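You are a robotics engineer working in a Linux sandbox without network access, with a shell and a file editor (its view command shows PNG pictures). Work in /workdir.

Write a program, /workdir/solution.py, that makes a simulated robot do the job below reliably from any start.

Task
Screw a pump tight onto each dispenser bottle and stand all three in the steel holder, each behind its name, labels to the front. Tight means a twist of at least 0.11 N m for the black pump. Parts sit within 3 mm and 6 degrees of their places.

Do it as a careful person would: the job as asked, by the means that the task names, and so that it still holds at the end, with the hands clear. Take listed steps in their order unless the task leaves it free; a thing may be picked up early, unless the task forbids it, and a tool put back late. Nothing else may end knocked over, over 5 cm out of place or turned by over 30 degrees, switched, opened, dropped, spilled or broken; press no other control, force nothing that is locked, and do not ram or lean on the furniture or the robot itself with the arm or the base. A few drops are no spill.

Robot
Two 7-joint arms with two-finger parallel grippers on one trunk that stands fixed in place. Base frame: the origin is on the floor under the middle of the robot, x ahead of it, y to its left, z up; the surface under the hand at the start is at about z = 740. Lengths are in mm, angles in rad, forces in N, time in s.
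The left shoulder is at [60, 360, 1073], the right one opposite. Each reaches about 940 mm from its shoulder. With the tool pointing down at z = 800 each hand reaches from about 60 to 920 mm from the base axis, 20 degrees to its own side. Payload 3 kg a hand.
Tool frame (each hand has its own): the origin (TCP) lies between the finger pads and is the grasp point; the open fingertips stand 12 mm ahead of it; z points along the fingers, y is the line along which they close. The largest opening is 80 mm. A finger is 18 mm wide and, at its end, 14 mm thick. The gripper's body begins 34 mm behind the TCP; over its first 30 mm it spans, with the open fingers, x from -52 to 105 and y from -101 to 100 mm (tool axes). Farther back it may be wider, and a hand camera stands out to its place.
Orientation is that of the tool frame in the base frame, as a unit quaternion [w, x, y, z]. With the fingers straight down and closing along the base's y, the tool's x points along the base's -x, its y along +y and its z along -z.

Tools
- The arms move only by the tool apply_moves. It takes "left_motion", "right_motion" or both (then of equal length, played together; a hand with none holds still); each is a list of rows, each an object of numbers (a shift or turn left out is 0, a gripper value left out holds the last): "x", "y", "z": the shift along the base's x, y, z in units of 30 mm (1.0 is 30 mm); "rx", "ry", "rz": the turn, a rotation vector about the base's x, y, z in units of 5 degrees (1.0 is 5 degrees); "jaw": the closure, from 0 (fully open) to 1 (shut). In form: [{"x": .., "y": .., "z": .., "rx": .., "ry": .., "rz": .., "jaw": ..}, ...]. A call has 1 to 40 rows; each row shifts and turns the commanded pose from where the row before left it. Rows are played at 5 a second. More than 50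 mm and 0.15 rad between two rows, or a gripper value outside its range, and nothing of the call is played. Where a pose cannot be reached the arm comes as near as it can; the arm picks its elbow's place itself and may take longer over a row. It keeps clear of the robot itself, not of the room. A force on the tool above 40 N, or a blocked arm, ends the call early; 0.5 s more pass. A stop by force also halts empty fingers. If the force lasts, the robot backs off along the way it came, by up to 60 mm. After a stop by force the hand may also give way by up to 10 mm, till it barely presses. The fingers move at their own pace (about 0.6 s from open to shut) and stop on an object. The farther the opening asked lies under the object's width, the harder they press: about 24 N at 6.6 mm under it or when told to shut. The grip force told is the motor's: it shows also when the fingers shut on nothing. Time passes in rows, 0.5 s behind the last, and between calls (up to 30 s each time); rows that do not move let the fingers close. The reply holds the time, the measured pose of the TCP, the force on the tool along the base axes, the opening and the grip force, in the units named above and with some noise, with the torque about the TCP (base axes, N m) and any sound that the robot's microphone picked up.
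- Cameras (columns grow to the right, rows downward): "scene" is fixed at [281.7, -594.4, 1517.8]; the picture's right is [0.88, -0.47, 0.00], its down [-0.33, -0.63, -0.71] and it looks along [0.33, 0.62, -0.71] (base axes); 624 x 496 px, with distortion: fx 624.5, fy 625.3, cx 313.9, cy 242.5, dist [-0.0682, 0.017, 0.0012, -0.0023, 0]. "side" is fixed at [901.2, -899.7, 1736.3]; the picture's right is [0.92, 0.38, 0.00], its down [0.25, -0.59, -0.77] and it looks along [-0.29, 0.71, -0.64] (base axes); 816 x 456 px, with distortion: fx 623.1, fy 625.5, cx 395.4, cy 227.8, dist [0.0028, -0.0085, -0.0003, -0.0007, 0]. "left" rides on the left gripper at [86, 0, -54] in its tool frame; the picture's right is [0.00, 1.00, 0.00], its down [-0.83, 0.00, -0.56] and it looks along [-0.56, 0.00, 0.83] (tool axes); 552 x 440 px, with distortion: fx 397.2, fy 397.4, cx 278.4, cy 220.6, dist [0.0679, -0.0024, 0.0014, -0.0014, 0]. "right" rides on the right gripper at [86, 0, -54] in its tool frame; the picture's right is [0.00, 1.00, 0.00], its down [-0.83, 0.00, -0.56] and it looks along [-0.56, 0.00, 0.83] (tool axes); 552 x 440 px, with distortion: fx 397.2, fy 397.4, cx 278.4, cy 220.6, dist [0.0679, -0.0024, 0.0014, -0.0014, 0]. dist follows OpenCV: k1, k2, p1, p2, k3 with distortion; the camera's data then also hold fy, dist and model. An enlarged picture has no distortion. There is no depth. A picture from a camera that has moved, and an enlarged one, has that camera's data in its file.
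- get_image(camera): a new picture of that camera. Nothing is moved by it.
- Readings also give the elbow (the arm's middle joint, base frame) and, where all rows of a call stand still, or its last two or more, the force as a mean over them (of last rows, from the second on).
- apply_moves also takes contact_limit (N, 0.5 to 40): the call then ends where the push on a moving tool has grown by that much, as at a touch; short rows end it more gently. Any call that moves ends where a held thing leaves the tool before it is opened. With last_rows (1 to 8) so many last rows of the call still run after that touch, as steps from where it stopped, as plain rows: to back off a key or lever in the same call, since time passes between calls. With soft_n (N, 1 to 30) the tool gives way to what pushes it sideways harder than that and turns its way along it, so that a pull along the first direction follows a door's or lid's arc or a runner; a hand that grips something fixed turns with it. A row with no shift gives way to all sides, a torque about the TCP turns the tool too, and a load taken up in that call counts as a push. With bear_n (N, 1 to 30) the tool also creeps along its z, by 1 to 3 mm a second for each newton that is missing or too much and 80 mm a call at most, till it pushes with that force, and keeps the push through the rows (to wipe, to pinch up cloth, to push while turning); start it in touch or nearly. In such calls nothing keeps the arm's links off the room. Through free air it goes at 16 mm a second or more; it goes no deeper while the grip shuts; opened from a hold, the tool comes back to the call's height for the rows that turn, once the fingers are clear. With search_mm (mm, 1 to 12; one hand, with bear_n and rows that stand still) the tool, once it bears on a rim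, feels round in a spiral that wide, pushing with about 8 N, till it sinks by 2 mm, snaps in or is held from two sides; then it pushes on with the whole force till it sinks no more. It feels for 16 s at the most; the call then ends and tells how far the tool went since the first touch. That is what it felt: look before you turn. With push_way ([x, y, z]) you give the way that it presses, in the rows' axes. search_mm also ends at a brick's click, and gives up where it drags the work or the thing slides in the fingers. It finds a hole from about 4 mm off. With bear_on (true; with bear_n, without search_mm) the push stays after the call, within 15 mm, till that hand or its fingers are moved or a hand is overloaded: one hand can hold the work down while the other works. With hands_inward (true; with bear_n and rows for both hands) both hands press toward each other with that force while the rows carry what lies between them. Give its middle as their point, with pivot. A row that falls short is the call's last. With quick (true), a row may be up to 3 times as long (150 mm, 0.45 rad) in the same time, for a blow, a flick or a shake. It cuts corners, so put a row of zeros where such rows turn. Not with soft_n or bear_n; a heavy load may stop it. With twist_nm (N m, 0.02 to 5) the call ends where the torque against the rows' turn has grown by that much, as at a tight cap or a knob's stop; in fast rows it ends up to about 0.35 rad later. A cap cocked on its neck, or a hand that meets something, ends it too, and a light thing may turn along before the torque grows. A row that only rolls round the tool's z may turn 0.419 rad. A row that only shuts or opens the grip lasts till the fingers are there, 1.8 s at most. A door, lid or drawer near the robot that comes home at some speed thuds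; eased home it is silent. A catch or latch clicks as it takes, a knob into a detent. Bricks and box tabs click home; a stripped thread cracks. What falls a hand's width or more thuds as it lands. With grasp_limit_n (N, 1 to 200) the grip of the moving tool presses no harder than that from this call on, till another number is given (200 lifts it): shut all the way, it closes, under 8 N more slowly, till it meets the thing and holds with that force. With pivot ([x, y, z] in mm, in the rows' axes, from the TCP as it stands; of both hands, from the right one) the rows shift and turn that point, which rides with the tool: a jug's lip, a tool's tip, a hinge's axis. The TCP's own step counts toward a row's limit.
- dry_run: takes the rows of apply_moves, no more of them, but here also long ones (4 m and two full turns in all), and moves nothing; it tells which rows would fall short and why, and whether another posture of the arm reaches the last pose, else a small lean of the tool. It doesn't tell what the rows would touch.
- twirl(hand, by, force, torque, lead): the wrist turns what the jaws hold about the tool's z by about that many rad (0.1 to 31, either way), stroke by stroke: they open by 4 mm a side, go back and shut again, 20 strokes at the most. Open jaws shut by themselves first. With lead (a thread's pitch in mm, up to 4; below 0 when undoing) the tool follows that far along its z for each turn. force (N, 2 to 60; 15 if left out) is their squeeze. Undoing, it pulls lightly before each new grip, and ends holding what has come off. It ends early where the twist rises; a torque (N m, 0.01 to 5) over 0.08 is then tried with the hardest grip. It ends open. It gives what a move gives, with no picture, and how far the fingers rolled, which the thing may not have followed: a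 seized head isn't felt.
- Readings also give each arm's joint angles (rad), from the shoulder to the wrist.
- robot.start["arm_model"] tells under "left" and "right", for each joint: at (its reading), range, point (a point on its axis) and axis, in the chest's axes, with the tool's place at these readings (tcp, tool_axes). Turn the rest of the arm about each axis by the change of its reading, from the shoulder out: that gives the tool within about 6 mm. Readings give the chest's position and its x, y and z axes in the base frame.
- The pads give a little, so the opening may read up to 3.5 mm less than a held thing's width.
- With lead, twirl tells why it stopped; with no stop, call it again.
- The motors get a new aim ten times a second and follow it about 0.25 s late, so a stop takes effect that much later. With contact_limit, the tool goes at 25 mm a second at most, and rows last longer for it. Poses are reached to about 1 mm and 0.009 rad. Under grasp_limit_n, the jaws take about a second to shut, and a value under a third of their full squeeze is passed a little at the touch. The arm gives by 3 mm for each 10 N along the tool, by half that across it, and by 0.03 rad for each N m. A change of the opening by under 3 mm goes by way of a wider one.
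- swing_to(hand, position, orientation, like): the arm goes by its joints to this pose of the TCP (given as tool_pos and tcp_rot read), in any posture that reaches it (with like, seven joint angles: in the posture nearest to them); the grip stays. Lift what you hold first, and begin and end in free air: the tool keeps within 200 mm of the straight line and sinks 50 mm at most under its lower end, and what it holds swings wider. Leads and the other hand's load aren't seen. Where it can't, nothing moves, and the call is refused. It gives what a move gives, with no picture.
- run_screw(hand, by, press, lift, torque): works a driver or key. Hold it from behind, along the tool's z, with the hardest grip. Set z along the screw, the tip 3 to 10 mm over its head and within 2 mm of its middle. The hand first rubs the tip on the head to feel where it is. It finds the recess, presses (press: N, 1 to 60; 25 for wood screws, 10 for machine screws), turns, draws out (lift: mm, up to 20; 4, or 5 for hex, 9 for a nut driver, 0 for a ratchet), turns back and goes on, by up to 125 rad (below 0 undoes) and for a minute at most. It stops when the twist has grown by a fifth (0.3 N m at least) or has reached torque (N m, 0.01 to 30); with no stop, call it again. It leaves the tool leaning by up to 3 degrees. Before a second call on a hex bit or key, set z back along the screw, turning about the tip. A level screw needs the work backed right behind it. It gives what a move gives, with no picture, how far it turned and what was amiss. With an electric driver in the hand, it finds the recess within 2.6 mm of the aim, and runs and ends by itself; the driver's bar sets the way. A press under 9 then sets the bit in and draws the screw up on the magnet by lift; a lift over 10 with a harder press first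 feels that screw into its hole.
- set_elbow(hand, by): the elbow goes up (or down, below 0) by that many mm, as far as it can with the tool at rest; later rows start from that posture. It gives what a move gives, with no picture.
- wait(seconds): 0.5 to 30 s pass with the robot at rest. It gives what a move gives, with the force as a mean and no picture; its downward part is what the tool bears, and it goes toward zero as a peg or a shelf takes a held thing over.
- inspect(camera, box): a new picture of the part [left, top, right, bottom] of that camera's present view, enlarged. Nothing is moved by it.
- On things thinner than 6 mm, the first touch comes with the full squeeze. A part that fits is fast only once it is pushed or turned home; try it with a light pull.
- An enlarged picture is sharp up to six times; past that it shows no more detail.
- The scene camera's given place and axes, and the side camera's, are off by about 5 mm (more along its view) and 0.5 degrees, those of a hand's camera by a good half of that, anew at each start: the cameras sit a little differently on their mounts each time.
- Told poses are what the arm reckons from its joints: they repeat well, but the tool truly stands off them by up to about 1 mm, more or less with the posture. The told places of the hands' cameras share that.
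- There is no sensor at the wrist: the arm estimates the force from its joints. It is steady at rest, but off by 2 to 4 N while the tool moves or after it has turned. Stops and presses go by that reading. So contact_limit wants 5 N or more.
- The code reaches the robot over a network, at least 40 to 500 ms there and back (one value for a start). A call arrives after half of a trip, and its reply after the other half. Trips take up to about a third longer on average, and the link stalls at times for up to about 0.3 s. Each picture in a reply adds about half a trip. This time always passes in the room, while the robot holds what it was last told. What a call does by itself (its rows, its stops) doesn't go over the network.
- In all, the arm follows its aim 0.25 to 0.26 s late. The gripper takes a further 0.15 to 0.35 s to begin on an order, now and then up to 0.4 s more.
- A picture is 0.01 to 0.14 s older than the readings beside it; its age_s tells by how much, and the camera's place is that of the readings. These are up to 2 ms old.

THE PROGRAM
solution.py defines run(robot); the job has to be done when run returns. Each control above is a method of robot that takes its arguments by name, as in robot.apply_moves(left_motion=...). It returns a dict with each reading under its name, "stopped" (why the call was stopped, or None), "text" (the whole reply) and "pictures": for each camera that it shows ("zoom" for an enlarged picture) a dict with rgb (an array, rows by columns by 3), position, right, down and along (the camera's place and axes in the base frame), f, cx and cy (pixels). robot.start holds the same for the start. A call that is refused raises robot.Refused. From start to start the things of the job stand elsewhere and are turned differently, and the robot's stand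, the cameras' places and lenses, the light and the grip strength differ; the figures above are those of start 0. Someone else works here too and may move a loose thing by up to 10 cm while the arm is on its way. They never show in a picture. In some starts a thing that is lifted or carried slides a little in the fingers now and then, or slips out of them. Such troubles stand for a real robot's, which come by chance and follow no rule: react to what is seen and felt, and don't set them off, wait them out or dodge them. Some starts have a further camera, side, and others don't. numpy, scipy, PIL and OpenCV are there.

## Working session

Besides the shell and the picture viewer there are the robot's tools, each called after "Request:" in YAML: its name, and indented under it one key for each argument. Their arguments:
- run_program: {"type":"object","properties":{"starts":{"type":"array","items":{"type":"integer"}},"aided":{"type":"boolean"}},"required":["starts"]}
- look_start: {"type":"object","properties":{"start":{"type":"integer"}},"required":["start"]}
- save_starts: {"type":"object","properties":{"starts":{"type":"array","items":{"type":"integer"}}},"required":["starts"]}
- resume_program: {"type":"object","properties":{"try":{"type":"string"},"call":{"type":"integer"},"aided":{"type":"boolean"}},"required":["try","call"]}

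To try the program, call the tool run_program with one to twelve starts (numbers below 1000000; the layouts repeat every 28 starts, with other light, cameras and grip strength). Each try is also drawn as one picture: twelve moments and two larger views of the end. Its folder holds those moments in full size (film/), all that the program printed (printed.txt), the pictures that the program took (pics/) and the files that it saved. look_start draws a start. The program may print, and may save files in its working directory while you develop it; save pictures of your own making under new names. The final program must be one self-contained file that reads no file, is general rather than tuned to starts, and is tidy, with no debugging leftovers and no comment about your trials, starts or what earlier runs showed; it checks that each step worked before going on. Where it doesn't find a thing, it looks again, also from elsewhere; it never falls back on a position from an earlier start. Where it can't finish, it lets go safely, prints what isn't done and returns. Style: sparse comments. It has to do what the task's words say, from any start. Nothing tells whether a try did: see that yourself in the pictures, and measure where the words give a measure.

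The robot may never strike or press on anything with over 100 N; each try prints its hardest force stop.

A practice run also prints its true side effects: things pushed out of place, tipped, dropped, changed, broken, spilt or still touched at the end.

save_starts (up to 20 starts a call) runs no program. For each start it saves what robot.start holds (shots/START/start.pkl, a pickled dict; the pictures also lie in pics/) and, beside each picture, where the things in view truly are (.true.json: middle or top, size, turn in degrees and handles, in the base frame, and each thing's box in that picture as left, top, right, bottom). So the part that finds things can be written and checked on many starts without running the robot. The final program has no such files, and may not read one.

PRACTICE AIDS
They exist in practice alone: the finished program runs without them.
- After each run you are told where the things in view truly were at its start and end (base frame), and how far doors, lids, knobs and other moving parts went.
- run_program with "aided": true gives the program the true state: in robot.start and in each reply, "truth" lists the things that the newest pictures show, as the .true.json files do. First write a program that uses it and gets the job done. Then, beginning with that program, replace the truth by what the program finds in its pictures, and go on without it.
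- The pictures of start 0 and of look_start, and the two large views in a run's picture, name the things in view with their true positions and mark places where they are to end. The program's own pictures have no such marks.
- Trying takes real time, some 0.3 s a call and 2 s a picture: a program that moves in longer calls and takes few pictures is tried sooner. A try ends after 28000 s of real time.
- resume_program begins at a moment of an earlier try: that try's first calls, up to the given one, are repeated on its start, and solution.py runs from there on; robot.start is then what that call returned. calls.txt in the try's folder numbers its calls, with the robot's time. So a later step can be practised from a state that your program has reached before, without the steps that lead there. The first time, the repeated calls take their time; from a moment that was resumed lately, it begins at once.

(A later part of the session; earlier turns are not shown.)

```bash
cd /workdir/dev; cat p3_view.py p4_find.py
```

```text
# ---------------------------------------------------------------- pictures

class View:
    """A picture from a hand's camera, with the fingers blanked out."""

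    def __init__(self, picture, hand):
        self.hand, self.tool = hand, hand.pose
        self.focal = np.array([picture["f"], picture.get("fy", picture["f"])])
        self.centre = np.array([picture["cx"], picture["cy"]])
        self.lens = picture.get("dist", np.zeros(5))
        axes = np.column_stack([picture[key] for key in ("right", "down", "along")])
        self.told = pose(picture["position"], Rotation.from_matrix(axes).as_matrix())
        self.image = cv2.GaussianBlur(np.float32(picture["rgb"]), (0, 0), 0.8) + 6
        self.blank(self.tool, np.split(finger_points(hand.opening), 2))

    def blank(self, place, pieces):
        hidden = np.zeros(self.image.shape[:2], np.uint8)
        for piece in pieces:
            grown = (piece[:, None] + box_points((-3, 3), (-3, 3), (-3, 3))).reshape(-1, 3)
            cv2.fillConvexPoly(hidden, cv2.convexHull(np.int32(self.project(apply(place, grown)))), 1)
        self.image[hidden > 0] = np.nan

    @property
    def camera(self):
        return self.told @ self.hand.mount

    def project(self, points, camera=None):
        local = apply(inverse(self.camera if camera is None else camera), points)
        flat = np.clip(local[..., :2] / np.maximum(local[..., 2:], 20), -20, 20)
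        x, y = flat[..., 0], flat[..., 1]
        k1, k2, p1, p2, k3 = self.lens
        r2 = np.minimum(x * x + y * y, 1.2)
        gain = 1 + r2 * (k1 + r2 * (k2 + r2 * k3))
        bent = np.stack([x * gain + 2 * p1 * x * y + p2 * (r2 + 2 * x * x),
                         y * gain + 2 * p2 * x * y + p1 * (r2 + 2 * y * y)], -1)
        return bent * self.focal + self.centre

    def scale(self, point):
        """Pixels to the mm at a point."""
        return self.focal[0] / max(apply(inverse(self.camera), point)[2], 30)

    def pixels(self, where):
        where = np.float32(where)
        found = cv2.remap(self.image, where.reshape(len(where), -1, 2), None, cv2.INTER_LINEAR,
                          borderMode=cv2.BORDER_CONSTANT, borderValue=(np.nan,) * 3)
        return found.reshape(*where.shape[:-1], 3)

    def colours(self, points):
        return self.pixels(self.project(points))

    def shows(self, shape, place):
        """The share of a part that lies in the picture."""
        return np.isfinite(self.colours(apply(place, shape.corners))).mean()

    def table_colour(self):
        table = self.colours(box_points((420, 660), (-600, 600), (TABLE, TABLE), 20))
        table = table[np.isfinite(table[:, 0])]
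        return np.nanmedian(table if len(table) > 40 else self.image[::9, 9], 0)

    def tints(self, points):
        """Colours as logarithms, with the table's taken out."""
        return np.log(self.colours(points) / self.table_colour)

    def streaks(self, lines, width):
        """How much darker each line is than both its sides."""
        where = self.project(lines)
        aside = width * self.scale(lines[0, 0]) * unit(where[:, -1:] - where[:, :1])[..., ::-1] * (1, -1)
        middle, left, right = (np.log(self.pixels(where + k * aside).max(2)) for k in (0, -1, 1))
        return np.nan_to_num(np.clip(np.minimum(left, right) - middle, 0, 0.3)).mean(1)

    def edges_near(self, where, normals, reach):
        """How far along each normal the likeliest edge lies, and how clear it is (0 to 1; nan: unseen)."""
        stride = max(0.5, reach / 16)
        steps = np.arange(-np.ceil(reach / stride) - 3, np.ceil(reach / stride) + 4) * stride
        across = where[:, None] + steps[:, None] * normals[:, None]
        aside = 2 * normals[:, None, ::-1] * (1, -1)
        strips = [self.pixels(across + k * aside) for k in (-1, 0, 1)]
        colour = sum(strips) / 3
        level = colour[:, 1:-1].mean(2) + 25
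        slope = np.linalg.norm(colour[:, 2:] - colour[:, :-2], axis=2) / (2 * min(stride, 1)) / level
        slant = np.linalg.norm(strips[2] - strips[0], axis=2)[:, 1:-1] / 4 / level
        before, middle, after = slope[:, :-2], slope[:, 1:-1], slope[:, 2:]
        clear = middle ** 2 / (middle ** 2 + 6 * slant[:, 1:-1] ** 2 + 0.018 ** 2)
        clear = np.where((middle >= before) & (middle > after), clear, 0)
        merit = clear * np.nan_to_num(middle) ** 0.3 * np.exp(-(steps[2:-2] / reach) ** 2)
        best = np.arange(len(where)), merit.argmax(1)
        bend = np.maximum(2 * middle[best] - before[best] - after[best], 1e-6)
        offset = steps[2:-2][best[1]] + stride * np.clip((after[best] - before[best]) / (2 * bend), -1, 1)
        return np.nan_to_num(offset), np.where(np.isnan(middle[:, middle.shape[1] // 2]), np.nan, clear[best])


def freedom(shifts=(), spins=()):
    """The ways a pose may change in a fit, each as long as it is likely to be."""
    return np.array([np.r_[s, 0, 0, 0] for s in shifts] + [np.r_[0, 0, 0, s] for s in spins])


def lying_freedom(place, *shifts):
    return freedom((20 * X, 20 * Y, *shifts), (0.5 * Z, 0.3 * place[:3, 2]))


SLIDING = freedom((20 * X, 20 * Y))
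STANDING = freedom((20 * X, 20 * Y), (0.5 * Z,))
MOUNTING = freedom(3 * np.eye(3), 0.3 * DEG * np.eye(3))


def fit(shape, place, views, free, reaches=(6, 4, 2.5, 1.5, 1), doubt=0.0, about=None):
    """Moves a part's pose until its edges lie on those of one hand's pictures.

    With a doubt (up to 1) the way that the camera sits on its mount is trued up as well.
    """
    hand = views[0].hand
    first_mount, about = hand.mount, place if about is None else about
    values = np.zeros(len(free) + 6 * bool(doubt))

    def unpack(v):
        mount = nudged(first_mount, *np.split(doubt * v[len(free):] @ MOUNTING, 2)) if doubt else first_mount
        return nudged(about, *np.split(v[:len(free)] @ free, 2)) @ inverse(about) @ place, mount

    def misses(v, matches):
        now, mount = unpack(v)
        return np.concatenate([((view.project(apply(now, points), view.told @ mount) - found) * normals).sum(1) / spread
                               for view, (points, normals, found, spread) in zip(views, matches)])

    for reach in reaches:
        now, hand.mount = unpack(values)
        matches, weights = [], []
        for view in views:
            points, normals = shape.edges(view, now)
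            where = view.project(apply(now, points))
            span = max(reach * view.scale(apply(now, shape.corners.mean(0))), 1.5)
            offset, clear = view.edges_near(where, normals, span)
            matches.append((points, normals, where + offset[:, None] * normals, 0.4 * span))
            weights.append(np.nan_to_num(clear))
        miss = misses(values, matches)
        slopes = np.column_stack([(misses(values + 1e-3 * e, matches) - miss) / 1e-3 for e in np.eye(len(values))])
        step = np.zeros(len(values))
        for _ in range(6):
            weight = np.concatenate(weights) / (1 + (miss + slopes @ step) ** 2) ** 1.5 / 4
            step = -np.linalg.solve(slopes.T * weight @ slopes + np.eye(len(values)), slopes.T * weight @ miss + values)
        values += step
    now, hand.mount = unpack(values)
    return now


def support(shape, place, views, within=1.0):
    """The share of a part's edges that the pictures show where they should be."""
    total, count, most = 0.0, 0, 1
    for view in views:
        points, normals = shape.edges(view, place)
        span = max(within * view.scale(apply(place, shape.corners.mean(0))), 1.2)
        offset, clear = view.edges_near(view.project(apply(place, points)), normals, 2 * span)
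        total += np.nansum(clear * (np.abs(offset) < span))
        count += np.isfinite(clear).sum()
        most = max(most, len(points))
    return total / max(count, 0.6 * most)



# ---------------------------------------------------------------- finding things

CELL = 2.5
GROUND = np.dstack(np.meshgrid(np.arange(100, 1050, CELL), np.arange(-720, 720, CELL), [0.0]))


def cells(points):
    """The column and the row of GROUND under each point."""
    return np.int32(np.round((points[..., :2] - GROUND[0, 0, :2]) / CELL))


class PlanView:
    @staticmethod
    def project(points):
        return points[:, :2]


def hues(tints):
    """For each tint, whether it is that of each of the KINDS: orange, cream, teal."""
    orange = tints[..., 0] - tints[..., 2] > 0.45
    teal = tints[..., 1] - tints[..., 0] > 0.17
    return np.stack([orange, ~orange & ~teal & (tints.max(-1) > -0.4), teal], -1)


def blackness(tints):
    return np.clip((-0.35 - tints.max(-1)) / 0.3, 0, 1) * ~hues(tints).any(-1)


def dark_share(points, views):
    dark = np.array([blackness(view.tints(points)) for view in views])
    return np.nansum(dark, (0, -1)) / np.maximum(np.isfinite(dark).sum((0, -1)), 1)


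def by_hand(views):
    return [[view for view in views if view.hand is hand] for hand in dict.fromkeys(view.hand for view in views)]


def features(views, z):
    """The way that edges run, and small black spots, as if all that is seen lay at one height."""
    total, seen = 0, 0
    for view in views:
        tints = view.tints(GROUND + z * Z)
        dy, dx = np.gradient(tints, axis=(0, 1))
        power = (dx * dx + dy * dy).sum(2) + 0.04 ** 2
        layer = np.dstack([(dx * dx - dy * dy).sum(2) / power, (2 * dx * dy).sum(2) / power, blackness(tints)])
        total, seen = total + np.nan_to_num(layer), seen + np.isfinite(layer)
    layer = cv2.GaussianBlur(np.float32(total / np.maximum(seen, 1)), (0, 0), 0.7)
    layer[..., 2] = ndimage.white_tophat(layer[..., 2], 19)
    return layer


def search(stencil, resting, views, region, yaws=(0,), count=8):
    """The likeliest poses of a part that rests that way, going by a flat piece of its outline."""
    points, normals = stencil.edges(PlanView, resting)
    points, black = apply(resting, points), apply(resting, stencil.black)
    half = int(np.linalg.norm(points[:, :2], axis=1).max() / CELL) + 2
    found = []
    for own in by_hand(views):
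        layer = np.pad(features(own, np.median(points[:, 2])), ((half, half), (half, half), (0, 0)))
        best, best_yaw = np.zeros((2, *GROUND.shape[:2]))
        for yaw in np.multiply(yaws, DEG):
            kernel = np.zeros((2 * half + 1, 2 * half + 1, 3), np.float32)
            angle = 2 * (bearing(normals.T) + yaw)
            for where, value in ((points, np.column_stack([np.cos(angle), np.sin(angle), 0 * angle])), (black, Z / 2)):
                column, row, _ = np.int32(apply(turn(yaw * Z), where) / CELL + half + 0.5).T
                np.add.at(kernel, (row, column), value / max(len(where), 1))
            score = cv2.matchTemplate(layer, kernel, cv2.TM_CCORR) * region
            best_yaw[score > best] = yaw
            best = np.maximum(best, score)
        peaks = (best == ndimage.maximum_filter(best, 17)) & (best > 0.08)
        ranked = sorted(zip(best[peaks], GROUND[peaks].tolist(), best_yaw[peaks]), reverse=True)
        found += [upright(xy, 0, yaw) @ resting for _, xy, yaw in ranked[:count]]
    return found


def spout_turned(place, views, height=0.0):
    """The pose, turned about its own axis until the spout lies on a dark streak."""
    turned = [place @ turn(angle * DEG * Z) for angle in range(0, 360, 3)]
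    spouts = np.array([apply(t, SPOUT_LINE + height * Z) for t in turned])
    scores = sum(view.streaks(spouts, 7.0) for view in views) + 0.03 * dark_share(spouts, views)
    return turned[ndimage.gaussian_filter1d(scores * (spouts[:, -1, 2] > TABLE), 1.0, mode="wrap").argmax()]


def confirm(shape, guess, views):
    """How well the pictures bear out a part near the guess, and its pose."""
    results = [(0.0, guess)]
    for own in by_hand([view for view in views if view.shows(shape, guess) > 0.25]):
        place = guess
        if len(shape.black):
            place = spout_turned(fit(shape, place, own, SLIDING, (8, 5)), own, THREAD_SEAT * (shape is DISPENSER))
        place = fit(shape, place, own, STANDING if place[2, 2] > 0.8 else lying_freedom(place, 2 * Z), (8, 5, 3, 2))
        scores = sorted([0, 0] + [support(PUMP_TOP if shape is PUMP else shape, place, [view], 1.6) for view in own])
        score = 0.55 * scores[-1] + 0.35 * scores[-2] + 0.1 * scores[-3]
        if len(shape.black):
            score *= min(1, 1.6 * dark_share(apply(place, shape.black), own))
        results.append((score, place))
    return max(results, key=lambda result: result[0])


def ranked(shape, guesses, views):
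    return sorted((confirm(shape, guess, views) for guess in guesses), key=lambda result: -result[0])


def kind_of(place, views):
    body = apply(place, lathed((19, 20), (19, 120)))
    tints = np.vstack([view.tints(body) for view in views])
    orange, cream, teal = hues(tints).sum(0) / max(np.isfinite(tints[:, 0]).sum(), 1)
    shares = (orange, cream / 2, teal)
    return KINDS[np.argmax(shares)] if max(shares) > 0.15 else None


def read_label(bottle, views):
    """How far a bottle's label is turned from the front of its pose, by the ends of the printed name."""
    place, angles = bottle.place, np.arange(720) * DEG / 2
    out = np.column_stack([np.sin(angles), -np.cos(angles), 0 * angles])
    wall = apply(place, BOTTLE_RADIUS * out + np.arange(69, 92, 0.5)[:, None, None] * Z)
    ink, facing = [], []
    for view in views:
        grey = np.log(view.colours(wall).mean(2))
        paper = np.minimum(np.maximum.accumulate(grey), np.maximum.accumulate(grey[::-1])[::-1])
        ink.append((paper - grey).max(0))
        toward = out @ unit(apply(inverse(place), view.camera[:3, 3]) * (1, 1, 0))
        facing.append(np.where(np.isnan(ink[-1]), -1, toward))
    ink = np.nan_to_num(np.choose(np.argmax(facing, 0), ink))
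    inked = ink > max(0.1, 0.45 * np.percentile(ink, 92))
    rough = bearing((inked @ np.cos(angles), inked @ np.sin(angles)))
    spread = wrap(angles[inked] - rough)
    name = spread[np.abs(spread) < 66 * DEG]
    if len(name) < max(80, 0.9 * len(spread)) or not 98 * DEG < np.ptp(name) < 118 * DEG:
        raise Trouble("a label could not be read")
    return wrap(rough + (name.min() + name.max()) / 2)


def read_names(place, view):
    """The kinds that the coloured name plates on the holder's front ask for, or None."""
    shares = []
    for x in HOLDER_HOLES:
        tints = view.tints(apply(place, box_points((x - 32, x + 32), (-36.5, -36.5), (10, 33), 3)))
        shares.append(hues(tints).mean(0))
    order = max(itertools.permutations(range(3)), key=lambda kinds: np.prod(np.choose(kinds, np.transpose(shares))))
    return [KINDS[k] for k in order] if np.choose(order, np.transpose(shares)).min() > 0.3 else None


def lying(radius):
    return shift(z=TABLE + radius) @ turn(90 * DEG * Y)


ON_TABLE = shift(z=TABLE)


class Part:
    def __init__(self, shape, name, place=None):
        self.shape, self.name, self.place = shape, name, place
        self.label, self.turned, self.setbacks = None, 0.0, 0
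        self.tight, self.checked = False, False

    @property
    def standing(self):
        return self.place[2, 2] > 0.8

    @property
    def frame(self):
        """Its pose; if it lies, with its x axis down however it is rolled."""
        if self.standing:
            return self.place
        return self.place @ turn(bearing(-self.place[2]) * Z)

    def rested(self, floor=TABLE):
        """Its pose, made exactly upright or level on a floor."""
        axis = Z if self.standing else unit(self.place[:3, 2] * (1, 1, 0))
        height = 0 if self.standing else COLLAR_RADIUS if self.shape is PUMP else BOTTLE_RADIUS
        return at_height(nudged(self.place, 0, np.cross(self.place[:3, 2], axis)), floor + height)

    def distance(self, points):
        return self.shape.distance(apply(inverse(self.place), points))


class Scene:
    """Where everything is, as last seen."""

    def __init__(self):
        self.holder, self.rack = Part(HOLDER, "holder"), Part(RACK, "rack")
        self.leaflet, self.edge = Part(LEAFLET, "leaflet"), Part(TABLE_EDGE, "table's edge")
        self.bottles, self.pumps, self.names = [Part(BOTTLE, kind) for kind in KINDS], [], None

    @property
    def parts(self):
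        every = [self.holder, self.rack, self.leaflet, *self.bottles, *self.pumps]
        return [part for part in every if part.place is not None]

    def inside_edge(self, points):
        return apply(inverse(self.edge.place), points)[..., 1]

    def hole(self, bottle):
        return self.holder.place @ shift(HOLDER_HOLES[self.names.index(bottle.name)], 0, HOLDER_FLOOR)

    def floor(self, part):
        return TABLE + HOLDER_FLOOR * (part.standing and self.holder.distance(at_height(part.place, TABLE + 20)[:3, 3]) < 0)

    def hooks(self):
        return [self.rack.place @ shift(x, 0, RACK_HEIGHT) for x in RACK_HOLES]

    def free_spots(self, part, room):
        """Places within reach with so much bare table round them."""
        spots = box_points((300, 700), (-400, 400), (TABLE, TABLE), 28)[::2]
        gaps = [other.distance(spots + z * Z) for other in self.parts if other is not part for z in (2, 15, 170)]
        return spots[(np.min(gaps, 0) > room) & (self.inside_edge(spots) > room + 15)]

    def relief(self, part, radius):
        """For each cell of GROUND, the top of whatever but the part is within the radius."""
        tops = np.full(GROUND.shape[:2], TABLE, np.float32)
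        for other in self.parts:
            for middle, half, grown in other.shape.solids if other is not part else []:
                corners = apply(other.place, middle + box_points(*[(-1, 1)] * 3) * (half + (grown, grown, 0)))
                tops = np.maximum(tops, cv2.fillConvexPoly(0 * tops, cv2.convexHull(cells(corners)), corners[:, 2].max()))
        return cv2.dilate(tops, cv2.getStructuringElement(cv2.MORPH_ELLIPSE, (2 * int(radius / CELL) + 1,) * 2))

    @staticmethod
    def locate(part, stencil, views, region, yaws, sure, count=4):
        """Finds a part where it last was, or else anywhere in the region."""
        last = part.place
        results = [] if last is None else ranked(part.shape, [last @ shift(x) for x in HOLDER_HOLES], views)
        if not results or results[0][0] < sure:
            results += ranked(part.shape, search(stencil, ON_TABLE, views, region, yaws, count), views)
        score, place = max(results, key=lambda result: result[0], default=(0, None))
        if score < 0.35:
            raise Trouble(f"the {part.name} was not found")
        part.place = place @ turn(np.pi * Z) if last is not None and place[:3, 0] @ last[:3, 0] < 0 else place

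    def update(self, views):
        """Finds everything in the views."""
        self.locate(self.holder, HOLDER, views, True, range(0, 180, 3), 0.6)
        if self.leaflet.place is None:
            for own in by_hand(views):
                fit(HOLDER, self.holder.place, own, STANDING, (10, 8, 5, 3, 2, 1.5, 1), doubt=1.0)
            ahead = GROUND[..., 0] - self.holder.place[0, 3]
            self.locate(self.edge, TABLE_EDGE, views, (ahead < -40) & (abs(GROUND[..., 1]) < 50), range(-100, -79), 0)
            self.locate(self.leaflet, LEAFLET_FOOT, views, ahead > 40, range(-120, -59, 2), 0)
        region = (self.inside_edge(GROUND) > 0) & (self.leaflet.distance(GROUND + TABLE * Z) > 0)
        self.locate(self.rack, RACK_TOP, views, region & (self.inside_edge(GROUND) > 45), range(0, 180, 3), 0.7, 14)
        hung = [place for score, place in ranked(PUMP_TOP, self.hooks(), views) if score > 0.25]
        self.find_bottles(views, region)
        self.find_pumps(views, region, hung)

    def find_bottles(self, views, region):
        guesses = (lambda: [bottle.rested(self.floor(bottle)) for bottle in self.bottles if bottle.place is not None],
                   lambda: search(MOUTH, ON_TABLE, views, region),
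                   lambda: search(CROWN, ON_TABLE, views, region),
                   lambda: search(Shape([BODY, NECK]), lying(BOTTLE_RADIUS), views, region, range(0, 360, 6), 16))
        found = {}
        for guess in guesses:
            for score, place in ranked(BARE_BODY, guess(), views):
                kind = kind_of(place, views) if score > 0.38 else None
                if kind and kind not in found and all(apart(place, other) > 30 for other in found.values()):
                    found[kind] = place
            if len(found) == len(KINDS):
                break
        for bottle in self.bottles:
            last, bottle.place = bottle.place, found.get(bottle.name)
            if bottle.place is not None:
                capped = bottle.tight or dark_share(apply(bottle.place, DISPENSER.black), views) > 0.45
                bottle.shape = DISPENSER if capped else BOTTLE
                bottle.place = confirm(bottle.shape, bottle.rested(self.floor(bottle)), views)[1]
            bottle.checked = bottle.checked and bottle.place is not None and apart(bottle.place, last) < 8

    def find_pumps(self, views, region, places):
        wanted = sum(bottle.shape is BOTTLE for bottle in self.bottles)
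        for view in views:
            view.blank(self.rack.place, RACK_FRAME)
            for bottle in self.bottles:
                if bottle.place is not None:
                    view.blank(bottle.place, bottle.shape.pieces)
        guesses = (lambda: [pump.rested() for pump in self.pumps if not pump.standing],
                   lambda: search(FLAT_PUMP, lying(COLLAR_RADIUS), views, region, range(0, 360, 5)))
        for guess in guesses:
            for score, place in ranked(PUMP, guess(), views) if len(places) < wanted else []:
                if score > 0.38 and len(places) < wanted and all(apart(place, other) > 40 for other in places):
                    places.append(place)
        self.pumps = [Part(PUMP, "pump", place) for place in places]

    def missing(self):
        lost = [f"the {bottle.name} bottle" for bottle in self.bottles if bottle.place is None]
        return lost + ["a pump"] * (sum(bottle.shape is BOTTLE for bottle in self.bottles) - len(self.pumps))
```

```bash
cd /workdir/dev; cat p5_move.py
```

```text
# ---------------------------------------------------------------- handling things

HOVER, CARRY = 62.0, 50.0
PECKS = [r * heading(k * 2 * np.pi / n) for r, n in ((0, 1), (1, 6), (2, 12)) for k in range(n)]
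STAND_SIDE, TABLE_SIDE, FAR_SIDE = 470.0, 640.0, 235.0


class Grasp:
    """Where the tool is on a part's axis, and how thick the part is there."""

    def __init__(self, height, width, yaw, lean, cost=0.0):
        self.tool = over((0, 0), height, yaw * DEG, lean * DEG) @ shift(z=-3.5)
        self.width, self.opening, self.cost = width, 80 if width > 40 else width + 16, cost

    def suits(self, shape):
        body = np.vstack([HAND_BODY, box_points((-20, 20), (-40, 40), (-40, -34), 4), finger_points(self.opening)])
        return shape.distance(apply(self.tool, body)).min() > 2


def collar_grasps(height, leans=(0,)):
    """Grasps on the collar's flats that keep the fingers off the spout."""
    return [Grasp(height + 12.5, 30.5, front + aside, lean, abs(aside) / 60 + abs(lean) / 8)
            for front in (-90, 90) for aside in (0, -30, 30) for lean in leans]


def grasps_for(part):
    if not part.standing:
        height, width = (10, 31) if part.shape is PUMP else (88, 51.5)
        grasps = [Grasp(height, width, yaw, sign * lean, abs(lean - 65) / 30)
                  for yaw, sign in ((0, 1), (180, -1)) for lean in (45, 55, 65, 75, 90)]
    elif part.shape is BOTTLE:
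        grasps = [Grasp(118 + abs(lean) / 6, 51.5, yaw, lean, abs(lean) / 8)
                  for yaw in range(0, 360, 30) for lean in (0, -12, 12, -24, 24)]
    else:
        grasps = collar_grasps(THREAD_SEAT * (part.shape is DISPENSER), (0, -12, 12, -24, 24))
    return [grasp for grasp in grasps if grasp.suits(part.shape)]


def flat_grasps(part):
    """Grasps on a lying part that is to stay lying."""
    spots = ((10, 31), (-38, 5), (-60, 5), (-85, 5), (-110, 5)) if part.shape is PUMP else ((75, 51.5), (100, 51.5), (45, 51.5))
    grasps = [Grasp(height, width, yaw, sign * lean, k + abs(lean - 90) / 30) for k, (height, width) in enumerate(spots)
              for yaw, sign in ((0, 1), (180, -1)) for lean in (55, 70, 90, 110, 125)]
    return [grasp for grasp in grasps if grasp.suits(part.shape)]


def all_round(places, step=30):
    return [place @ turn(yaw * DEG * Z) for place in places for yaw in range(0, 360, step)]


class Handler:
    """Plans and makes the moves that look at, take and set down things."""

    def __init__(self, robot):
        readings = dict(robot.start)
        self.robot, self.scene = robot, Scene()
        self.left, self.right = self.hands = [Hand(robot, name, readings) for name in ("left", "right")]
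        self.bases = [Part(ARM_BASE, "arm", upright(hand.arm.shoulder, TABLE)) for hand in self.hands]
        # After a setback, chance has a say among the ways to do a step.
        self.chance, self.variety = np.random.default_rng(), 0

    def other(self, hand):
        return self.right if hand is self.left else self.left

    def clearance(self, hand, postures, opening, ignore=None, beside=None):
        """How far the arm stays from the things and from the other arm, as that stands or in the posture beside."""
        centres, radii = hand.arm.outline(postures, opening)
        other, balls = self.other(hand), np.flatnonzero(radii)
        too_low = (centres[..., 2] - radii)[:, :-len(finger_points(0))].min(1) < TABLE + 5
        # Beside the robot's stand and past the table's ends there may be furniture.
        too_wide = (np.abs(centres[:, 0, 1]) > STAND_SIDE) | (np.abs(centres[:, balls, 1]).max(1) > TABLE_SIDE)
        radii = radii + 8 * (radii > 0)
        gaps = [part.distance(centres) for part in self.scene.parts + self.bases if part not in (ignore, hand.load)]
        theirs, sizes = other.arm.outline(other.joints if beside is None else beside, other.opening)
        between = np.linalg.norm(centres[:, balls, None] - theirs[:, None, balls], axis=-1) - sizes[balls]
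        nearest = np.minimum((np.min(gaps, 0) - radii).min(1), (between.min(2) - radii[balls]).min(1))
        return np.where(too_low | too_wide, -1.0, nearest)

    def rate(self, hand, goals, opening=80, rise=0, ignore=None, beside=None):
        """What it costs to bring the tool down on each goal; infinite where it can't be done."""
        goals = np.reshape(goals, (-1, 4, 4))
        postures, slack = hand.arm.natural(raised(goals, rise))
        slack[-hand.side * goals[:, 1, 3] > FAR_SIDE] = -1
        reached = np.flatnonzero(slack > 0.09)
        postures[reached], lower = hand.arm.solve(goals[reached], postures[reached])
        slack[reached] = np.minimum(slack[reached], lower)
        costs = np.full(len(goals), np.inf)
        reached = np.flatnonzero(slack > 0.09)
        for batch in np.array_split(reached, len(reached) // 200 + 1) if len(reached) else []:
            gap = self.clearance(hand, postures[batch], opening, ignore, beside)
            costs[batch] = np.where(gap > 3, 0.4 / np.minimum(slack[batch], 0.6) + 20 / np.clip(gap, 3, 40), np.inf)
        costs += np.maximum(-hand.side * goals[:, 1, 3] - 100, 0) / 200
        return costs + self.variety * self.chance.random(len(goals))

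    def crossing(self, hand, goal, posture, height):
        """The room that a swing to the goal at this height has, its two ends and its last posture."""
        arm, ends = hand.arm, []
        for low in (hand.aim, goal):
            end = at_height(low, max(low[2, 3], height))
            inward = (arm.shoulder - end[:3, 3]) * (1, 1, 0)
            if np.linalg.norm(inward) > 700:
                end[:3, 3] += 0.4 * unit(inward) * max(end[2, 3] - max(low[2, 3], 1060), 0)
            ends.append(end)
        (first, second), slack = arm.solve(ends, np.array([hand.joints, posture]))
        way = np.linspace(first, second, 24)
        gaps = [self.clearance(hand, way, hand.opening).min() if slack.min() >= 0 else -1]
        if hand.load:
            carried = arm.links(way)[-1] @ arm.tool @ hand.grip
            points = np.vstack([apply(place, hand.load.shape.corners[::4]) for place in carried])
            gaps += [part.distance(points).min() for part in self.scene.parts if part is not hand.load]
            gaps.append(points[:, 2].min() - TABLE)
        return min(gaps), ends, second

    def travel(self, hand, goal):
        """Brings the tool to the goal, over whatever stands between."""
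        start = hand.aim
        if apart(start, goal) < 20 and start[:3, 2] @ goal[:3, 2] > 0.95:
            return hand.move(*hand.way_to(goal, 3) if start[:3, 0] @ goal[:3, 0] < 0.9 else [goal])
        (posture,), (slack,) = hand.arm.natural(goal)
        if slack < 0.02:
            raise Trouble(f"the {hand.name} hand can't reach there")
        for _ in range(2):
            options = []
            for height in range(900, 1300, 40):
                if not options or options[-1][0] < 25:
                    options.append(self.crossing(hand, goal, posture, height))
            gap, (first, last), like = max(options, key=lambda option: option[0])
            if gap > 3:
                break
            hand.readings.update(self.robot.set_elbow(hand=hand.name, by=150))
        else:
            raise Trouble(f"there is no free way for the {hand.name} hand")
        if first[2, 3] > start[2, 3]:
            hand.move(at_height(start, min(first[2, 3], max(start[2, 3], 1060))), first)
        hand.swing(last, like)
        if last[2, 3] > goal[2, 3]:
            hand.move(at_height(goal, min(last[2, 3], max(goal[2, 3], 1060))), goal)

    def park(self, hand):
        goal = over((470, hand.side * 430), 1180, np.pi)
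        if np.abs(hand.aim - goal)[:3, 3].max() > 15:
            self.travel(hand, goal)

    def look_from(self, hands, point, bearings, slopes, distances):
        """Turns a camera on a point from the handiest of these sides, and returns its hand."""
        options = []
        for hand in hands:
            lens = apply(inverse(hand.first_view.tool), hand.first_view.told[:3, 3])
            goals = []
            for side, slope, distance in itertools.product(bearings, np.multiply(slopes, DEG), distances):
                eye = point + distance * (np.cos(slope) * heading(side) + np.sin(slope) * Z)
                goals.append(over(eye, eye[2], side, slope - 60 * DEG) @ pose(-lens))
            options += zip(self.rate(hand, goals) + np.linspace(0, 1, len(goals)), itertools.repeat(hand), goals)
        cost, hand, goal = min(options, key=lambda option: option[0])
        if not np.isfinite(cost):
            raise Trouble("there is no place to look from")
        self.travel(hand, goal)
        return hand

    def sight(self, hand, part, free=None, least=0.45):
        """Measures a part that the hand is near."""
        shape = PUMP_TOP if part.shape is PUMP and part.standing else part.shape
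        view = hand.look(apply(part.place, shape.corners) + 8 * unit(shape.corners - shape.corners.mean(0)))
        if shape in (HOLDER, RACK):
            for other in self.scene.bottles + self.scene.pumps:
                if other.place is not None:
                    view.blank(other.place, other.shape.pieces)
        if free is None:
            free = STANDING if shape in (HOLDER, RACK) else SLIDING if part.standing else lying_freedom(part.place)
        place = fit(shape, part.place, [view], free, (8, 6, 4, 2.5, 1.5, 1, 0.7))
        if support(shape, place, [view]) < least:
            raise Trouble(f"the {part.name} is not where it was")
        part.place = place

    def circuit(self, hand, part):
        """Tool poses over a standing part, with the camera on four sides of it."""
        top = apply(part.place, part.shape.corners)[:, 2].max()
        middle = over(part.place[:2, 3], top + 45, bearing(hand.arm.shoulder - part.place[:3, 3]))
        roll = hand.arm.roll_sign * (hand.arm.low[6] + hand.arm.high[6]) / 2
        return [middle @ turn((roll + side) * Z) for side in (-2.25, -0.75, 0.75, 2.25)]

    def look_round(self, hand, part):
        """Measures a standing part from all sides, which also trues up the hand's camera."""
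        shape = PUMP_TOP if part.shape is PUMP else part.shape
        views = []
        for goal in self.circuit(hand, part):
            hand.move(goal) if views else self.travel(hand, goal)
            views.append(hand.look(apply(part.place, shape.corners * (1.3, 1.3, 1))))
        mount, place = hand.mount, part.place
        if shape is not BOTTLE:
            place = spout_turned(fit(shape, place, views, SLIDING), views, THREAD_SEAT * (shape is DISPENSER))
        place = fit(shape, place, views, SLIDING if shape is BOTTLE else STANDING, (10, 8, 6, 4, 2.5, 1.5, 1, 0.7), hand.doubt)
        if min(support(shape, place, [view]) for view in views) < 0.4:
            hand.mount = mount
            raise Trouble(f"the {part.name} is not where it was")
        part.place, hand.doubt = place, 0.5 if shape is PUMP_TOP else 0.2
        return views

    def plan(self, part, grasps, targets, rises, hands=None):
        """The best hand, grasp and target for moving a part, or None."""
        options = []
        for hand in hands or self.hands:
            taking = [self.rate(hand, part.frame @ grasp.tool, grasp.opening, rises[0], part)[0] + grasp.cost
                      for grasp in grasps]
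            for k in np.argsort(taking)[:max(4, 1500 // len(targets))]:
                if np.isfinite(taking[k]):
                    goals = raised(np.array(targets) @ grasps[k].tool, 6)
                    costs = self.rate(hand, goals, grasps[k].opening, rises[1], part)
                    options.append((taking[k] + costs.min(), hand, grasps[k], targets[costs.argmin()]))
        best = min(options, key=lambda option: option[0], default=(np.inf,))
        return best[1:] if np.isfinite(best[0]) else None

    def take(self, hand, part, grasp, free=None, force=200):
        hand.open(grasp.opening)
        self.travel(hand, raised(part.frame @ grasp.tool, HOVER))
        self.sight(hand, part, free)
        goal = part.frame @ grasp.tool
        hand.move(raised(goal, HOVER - 10))
        if hand.lower(goal) > 3:
            raise Trouble(f"the fingers met something at the {part.name}")
        hand.settle(goal)
        if abs(hand.shut(force) - grasp.width) > 4:
            raise Trouble(f"the fingers missed the {part.name}")
        hand.load, hand.grip = part, inverse(hand.pose) @ part.place

    def lift(self, hand, rise, speed=80):
        hand.way_back = raised(hand.aim, rise), hand.aim
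        hand.move(hand.way_back[0], speed=speed)

    def check_grip(self, hand):
        """Measures how the load sits in the fingers now, where that matters."""
        part, (across, closing, along) = hand.load, hand.pose[:3, :3].T
        if hand.opening < 2:
            raise Trouble(f"the {part.name} slipped out of the fingers")
        view, part.place = None, hand.pose @ hand.grip
        if part.standing and along[2] < -0.85:
            view = hand.look()
            guesses = [raised(part.place, -slid) for slid in ((0,) if hand.keeps_hold else (14, 22, 30))]
        elif part.standing and part.shape is PUMP:
            # Held from the side, a pump hides its tube from that hand's camera.
            eye = self.look_from([self.other(hand)], apply(part.place, -50 * Z),
                                 bearing(along) + np.array([70, -70, 55, -55, 85, -85, 40, -40, 25, -25]) * DEG,
                                 (32, 42, 52), (380, 480))
            view = eye.look(apply(part.place, box_points((-50, 50), (-50, 50), (-TUBE_LENGTH, PUMP_HEIGHT))))
            view.blank(hand.pose, np.split(finger_points(hand.opening), 2))
            self.park(eye)
            guesses = [hand.pose @ turn(swung * DEG * Y) @ hand.grip for swung in range(-24, 25, 3)]
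        if view:
            free = freedom((2 * across, closing, 3 * along), (2 * DEG * unit(np.cross(closing, Z)), 4 * DEG * closing))
            places = [fit(part.shape, guess, [view], free, (8, 6, 4, 2.5, 1.5, 1, 0.7), about=hand.pose)
                      for guess in guesses]
            part.place = max(places + guesses, key=lambda place: support(part.shape, place, [view]))
        hand.grip, hand.width = inverse(hand.pose) @ part.place, hand.opening

    def low_way(self, hand, goal):
        """Tool poses that lead to the goal with the load low over the table and away from its edge."""
        scene, part, start = self.scene, hand.load, hand.aim
        below = start[2, 3] - apply(start @ hand.grip, part.shape.corners)[:, 2].min()
        heights = np.max([scene.relief(part, radius) + up for radius, up in ((42, below + 22), (70, 25), (125, -20))], 0)
        heights = np.maximum(heights, min(start[2, 3], goal[2, 3]))
        risks = (heights - below - TABLE) ** 2 * (1 + 9 * (scene.inside_edge(GROUND) < 60))
        ways = []
        for via in GROUND[100:-60:16, 80:-80:16].reshape(-1, 3):
            corners = np.array([start[:2, 3], via[:2], goal[:2, 3]])
            run = np.r_[0, np.cumsum(np.linalg.norm(np.diff(corners, axis=0), axis=1))]
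            marks = np.linspace(0, run[-1], int(run[-1] / 22) + 4)
            path = np.column_stack([np.interp(marks, run, c) for c in corners.T])
            under = tuple(cells(path).T[::-1])
            ways.append((run[-1] * risks[under].mean(), np.c_[path, ndimage.maximum_filter1d(heights[under], 3)]))
        for _, path in sorted(ways, key=lambda way: way[0])[:30]:
            poses = np.r_[[start], hand.way_to(goal, len(path) - 1)]
            poses[:, :3, 3] = path
            postures, slack = hand.arm.natural(poses)
            if slack.min() > 0.02 and self.clearance(hand, postures, hand.opening).min() > 3:
                return [*poses, goal]
        return None

    def bring(self, hand, target, rise):
        """Carries the load to just over its target; looks at it there, and whenever it is felt to slide."""
        for _ in range(4):
            goal = raised(target, rise) @ inverse(hand.grip)
            way = self.low_way(hand, goal) if hand.load.standing and goal[2, 2] < -0.85 else None
            if way is None:
                self.travel(hand, goal)
            while way and hand.keeps_hold:
                hand.move(*way[:7], speed=120)
                way = way[7:]
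            self.check_grip(hand)
            if not way:
                return hand.move(raised(target, rise) @ inverse(hand.grip), speed=80)
        raise Trouble(f"the {hand.load.name} does not stay still in the fingers")

    def peck(self, hand, target, rim, play):
        """Takes the load past a rim that it meets so far over its target, trying round about if it lands on it."""
        goal = target @ inverse(hand.grip)
        if hand.lower(raised(goal, rim + 7)) > 2:
            hand.move(raised(hand.aim, 6), speed=40)
        for offset in PECKS:
            above = at_height(pose(play * offset) @ goal, hand.pose[2, 3])
            hand.move(nudged(hand.aim, difference(hand.pose, above)[0], 0 * Z), speed=60)
            hand.settle(above, play / 5)
            if hand.sink(goal[2, 3] + rim - 6, 10) < 3 and hand.sink(goal[2, 3] + 6) < rim / 2:
                return
            hand.move(at_height(hand.aim, max(hand.pose[2, 3], goal[2, 3] + rim) + 7), speed=60)
        raise Trouble(f"the {hand.load.name} met something on its way down")

    def feed(self, hand, target, rim=0.0):
        """Lets the load down onto its target."""
        if hand.load.shape is PUMP and hand.load.standing:
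            self.peck(hand, raised(target, 85), rim + TUBE_LENGTH - 85, 6.0)
            hand.way_back = hand.aim, target @ inverse(hand.grip)
        goal = target @ inverse(hand.grip)
        if rim:
            self.peck(hand, target, rim, 1.5)
        if rim or hand.lower(raised(goal, 8)) < 3:
            hand.sink(goal[2, 3] - 4, 8)
```

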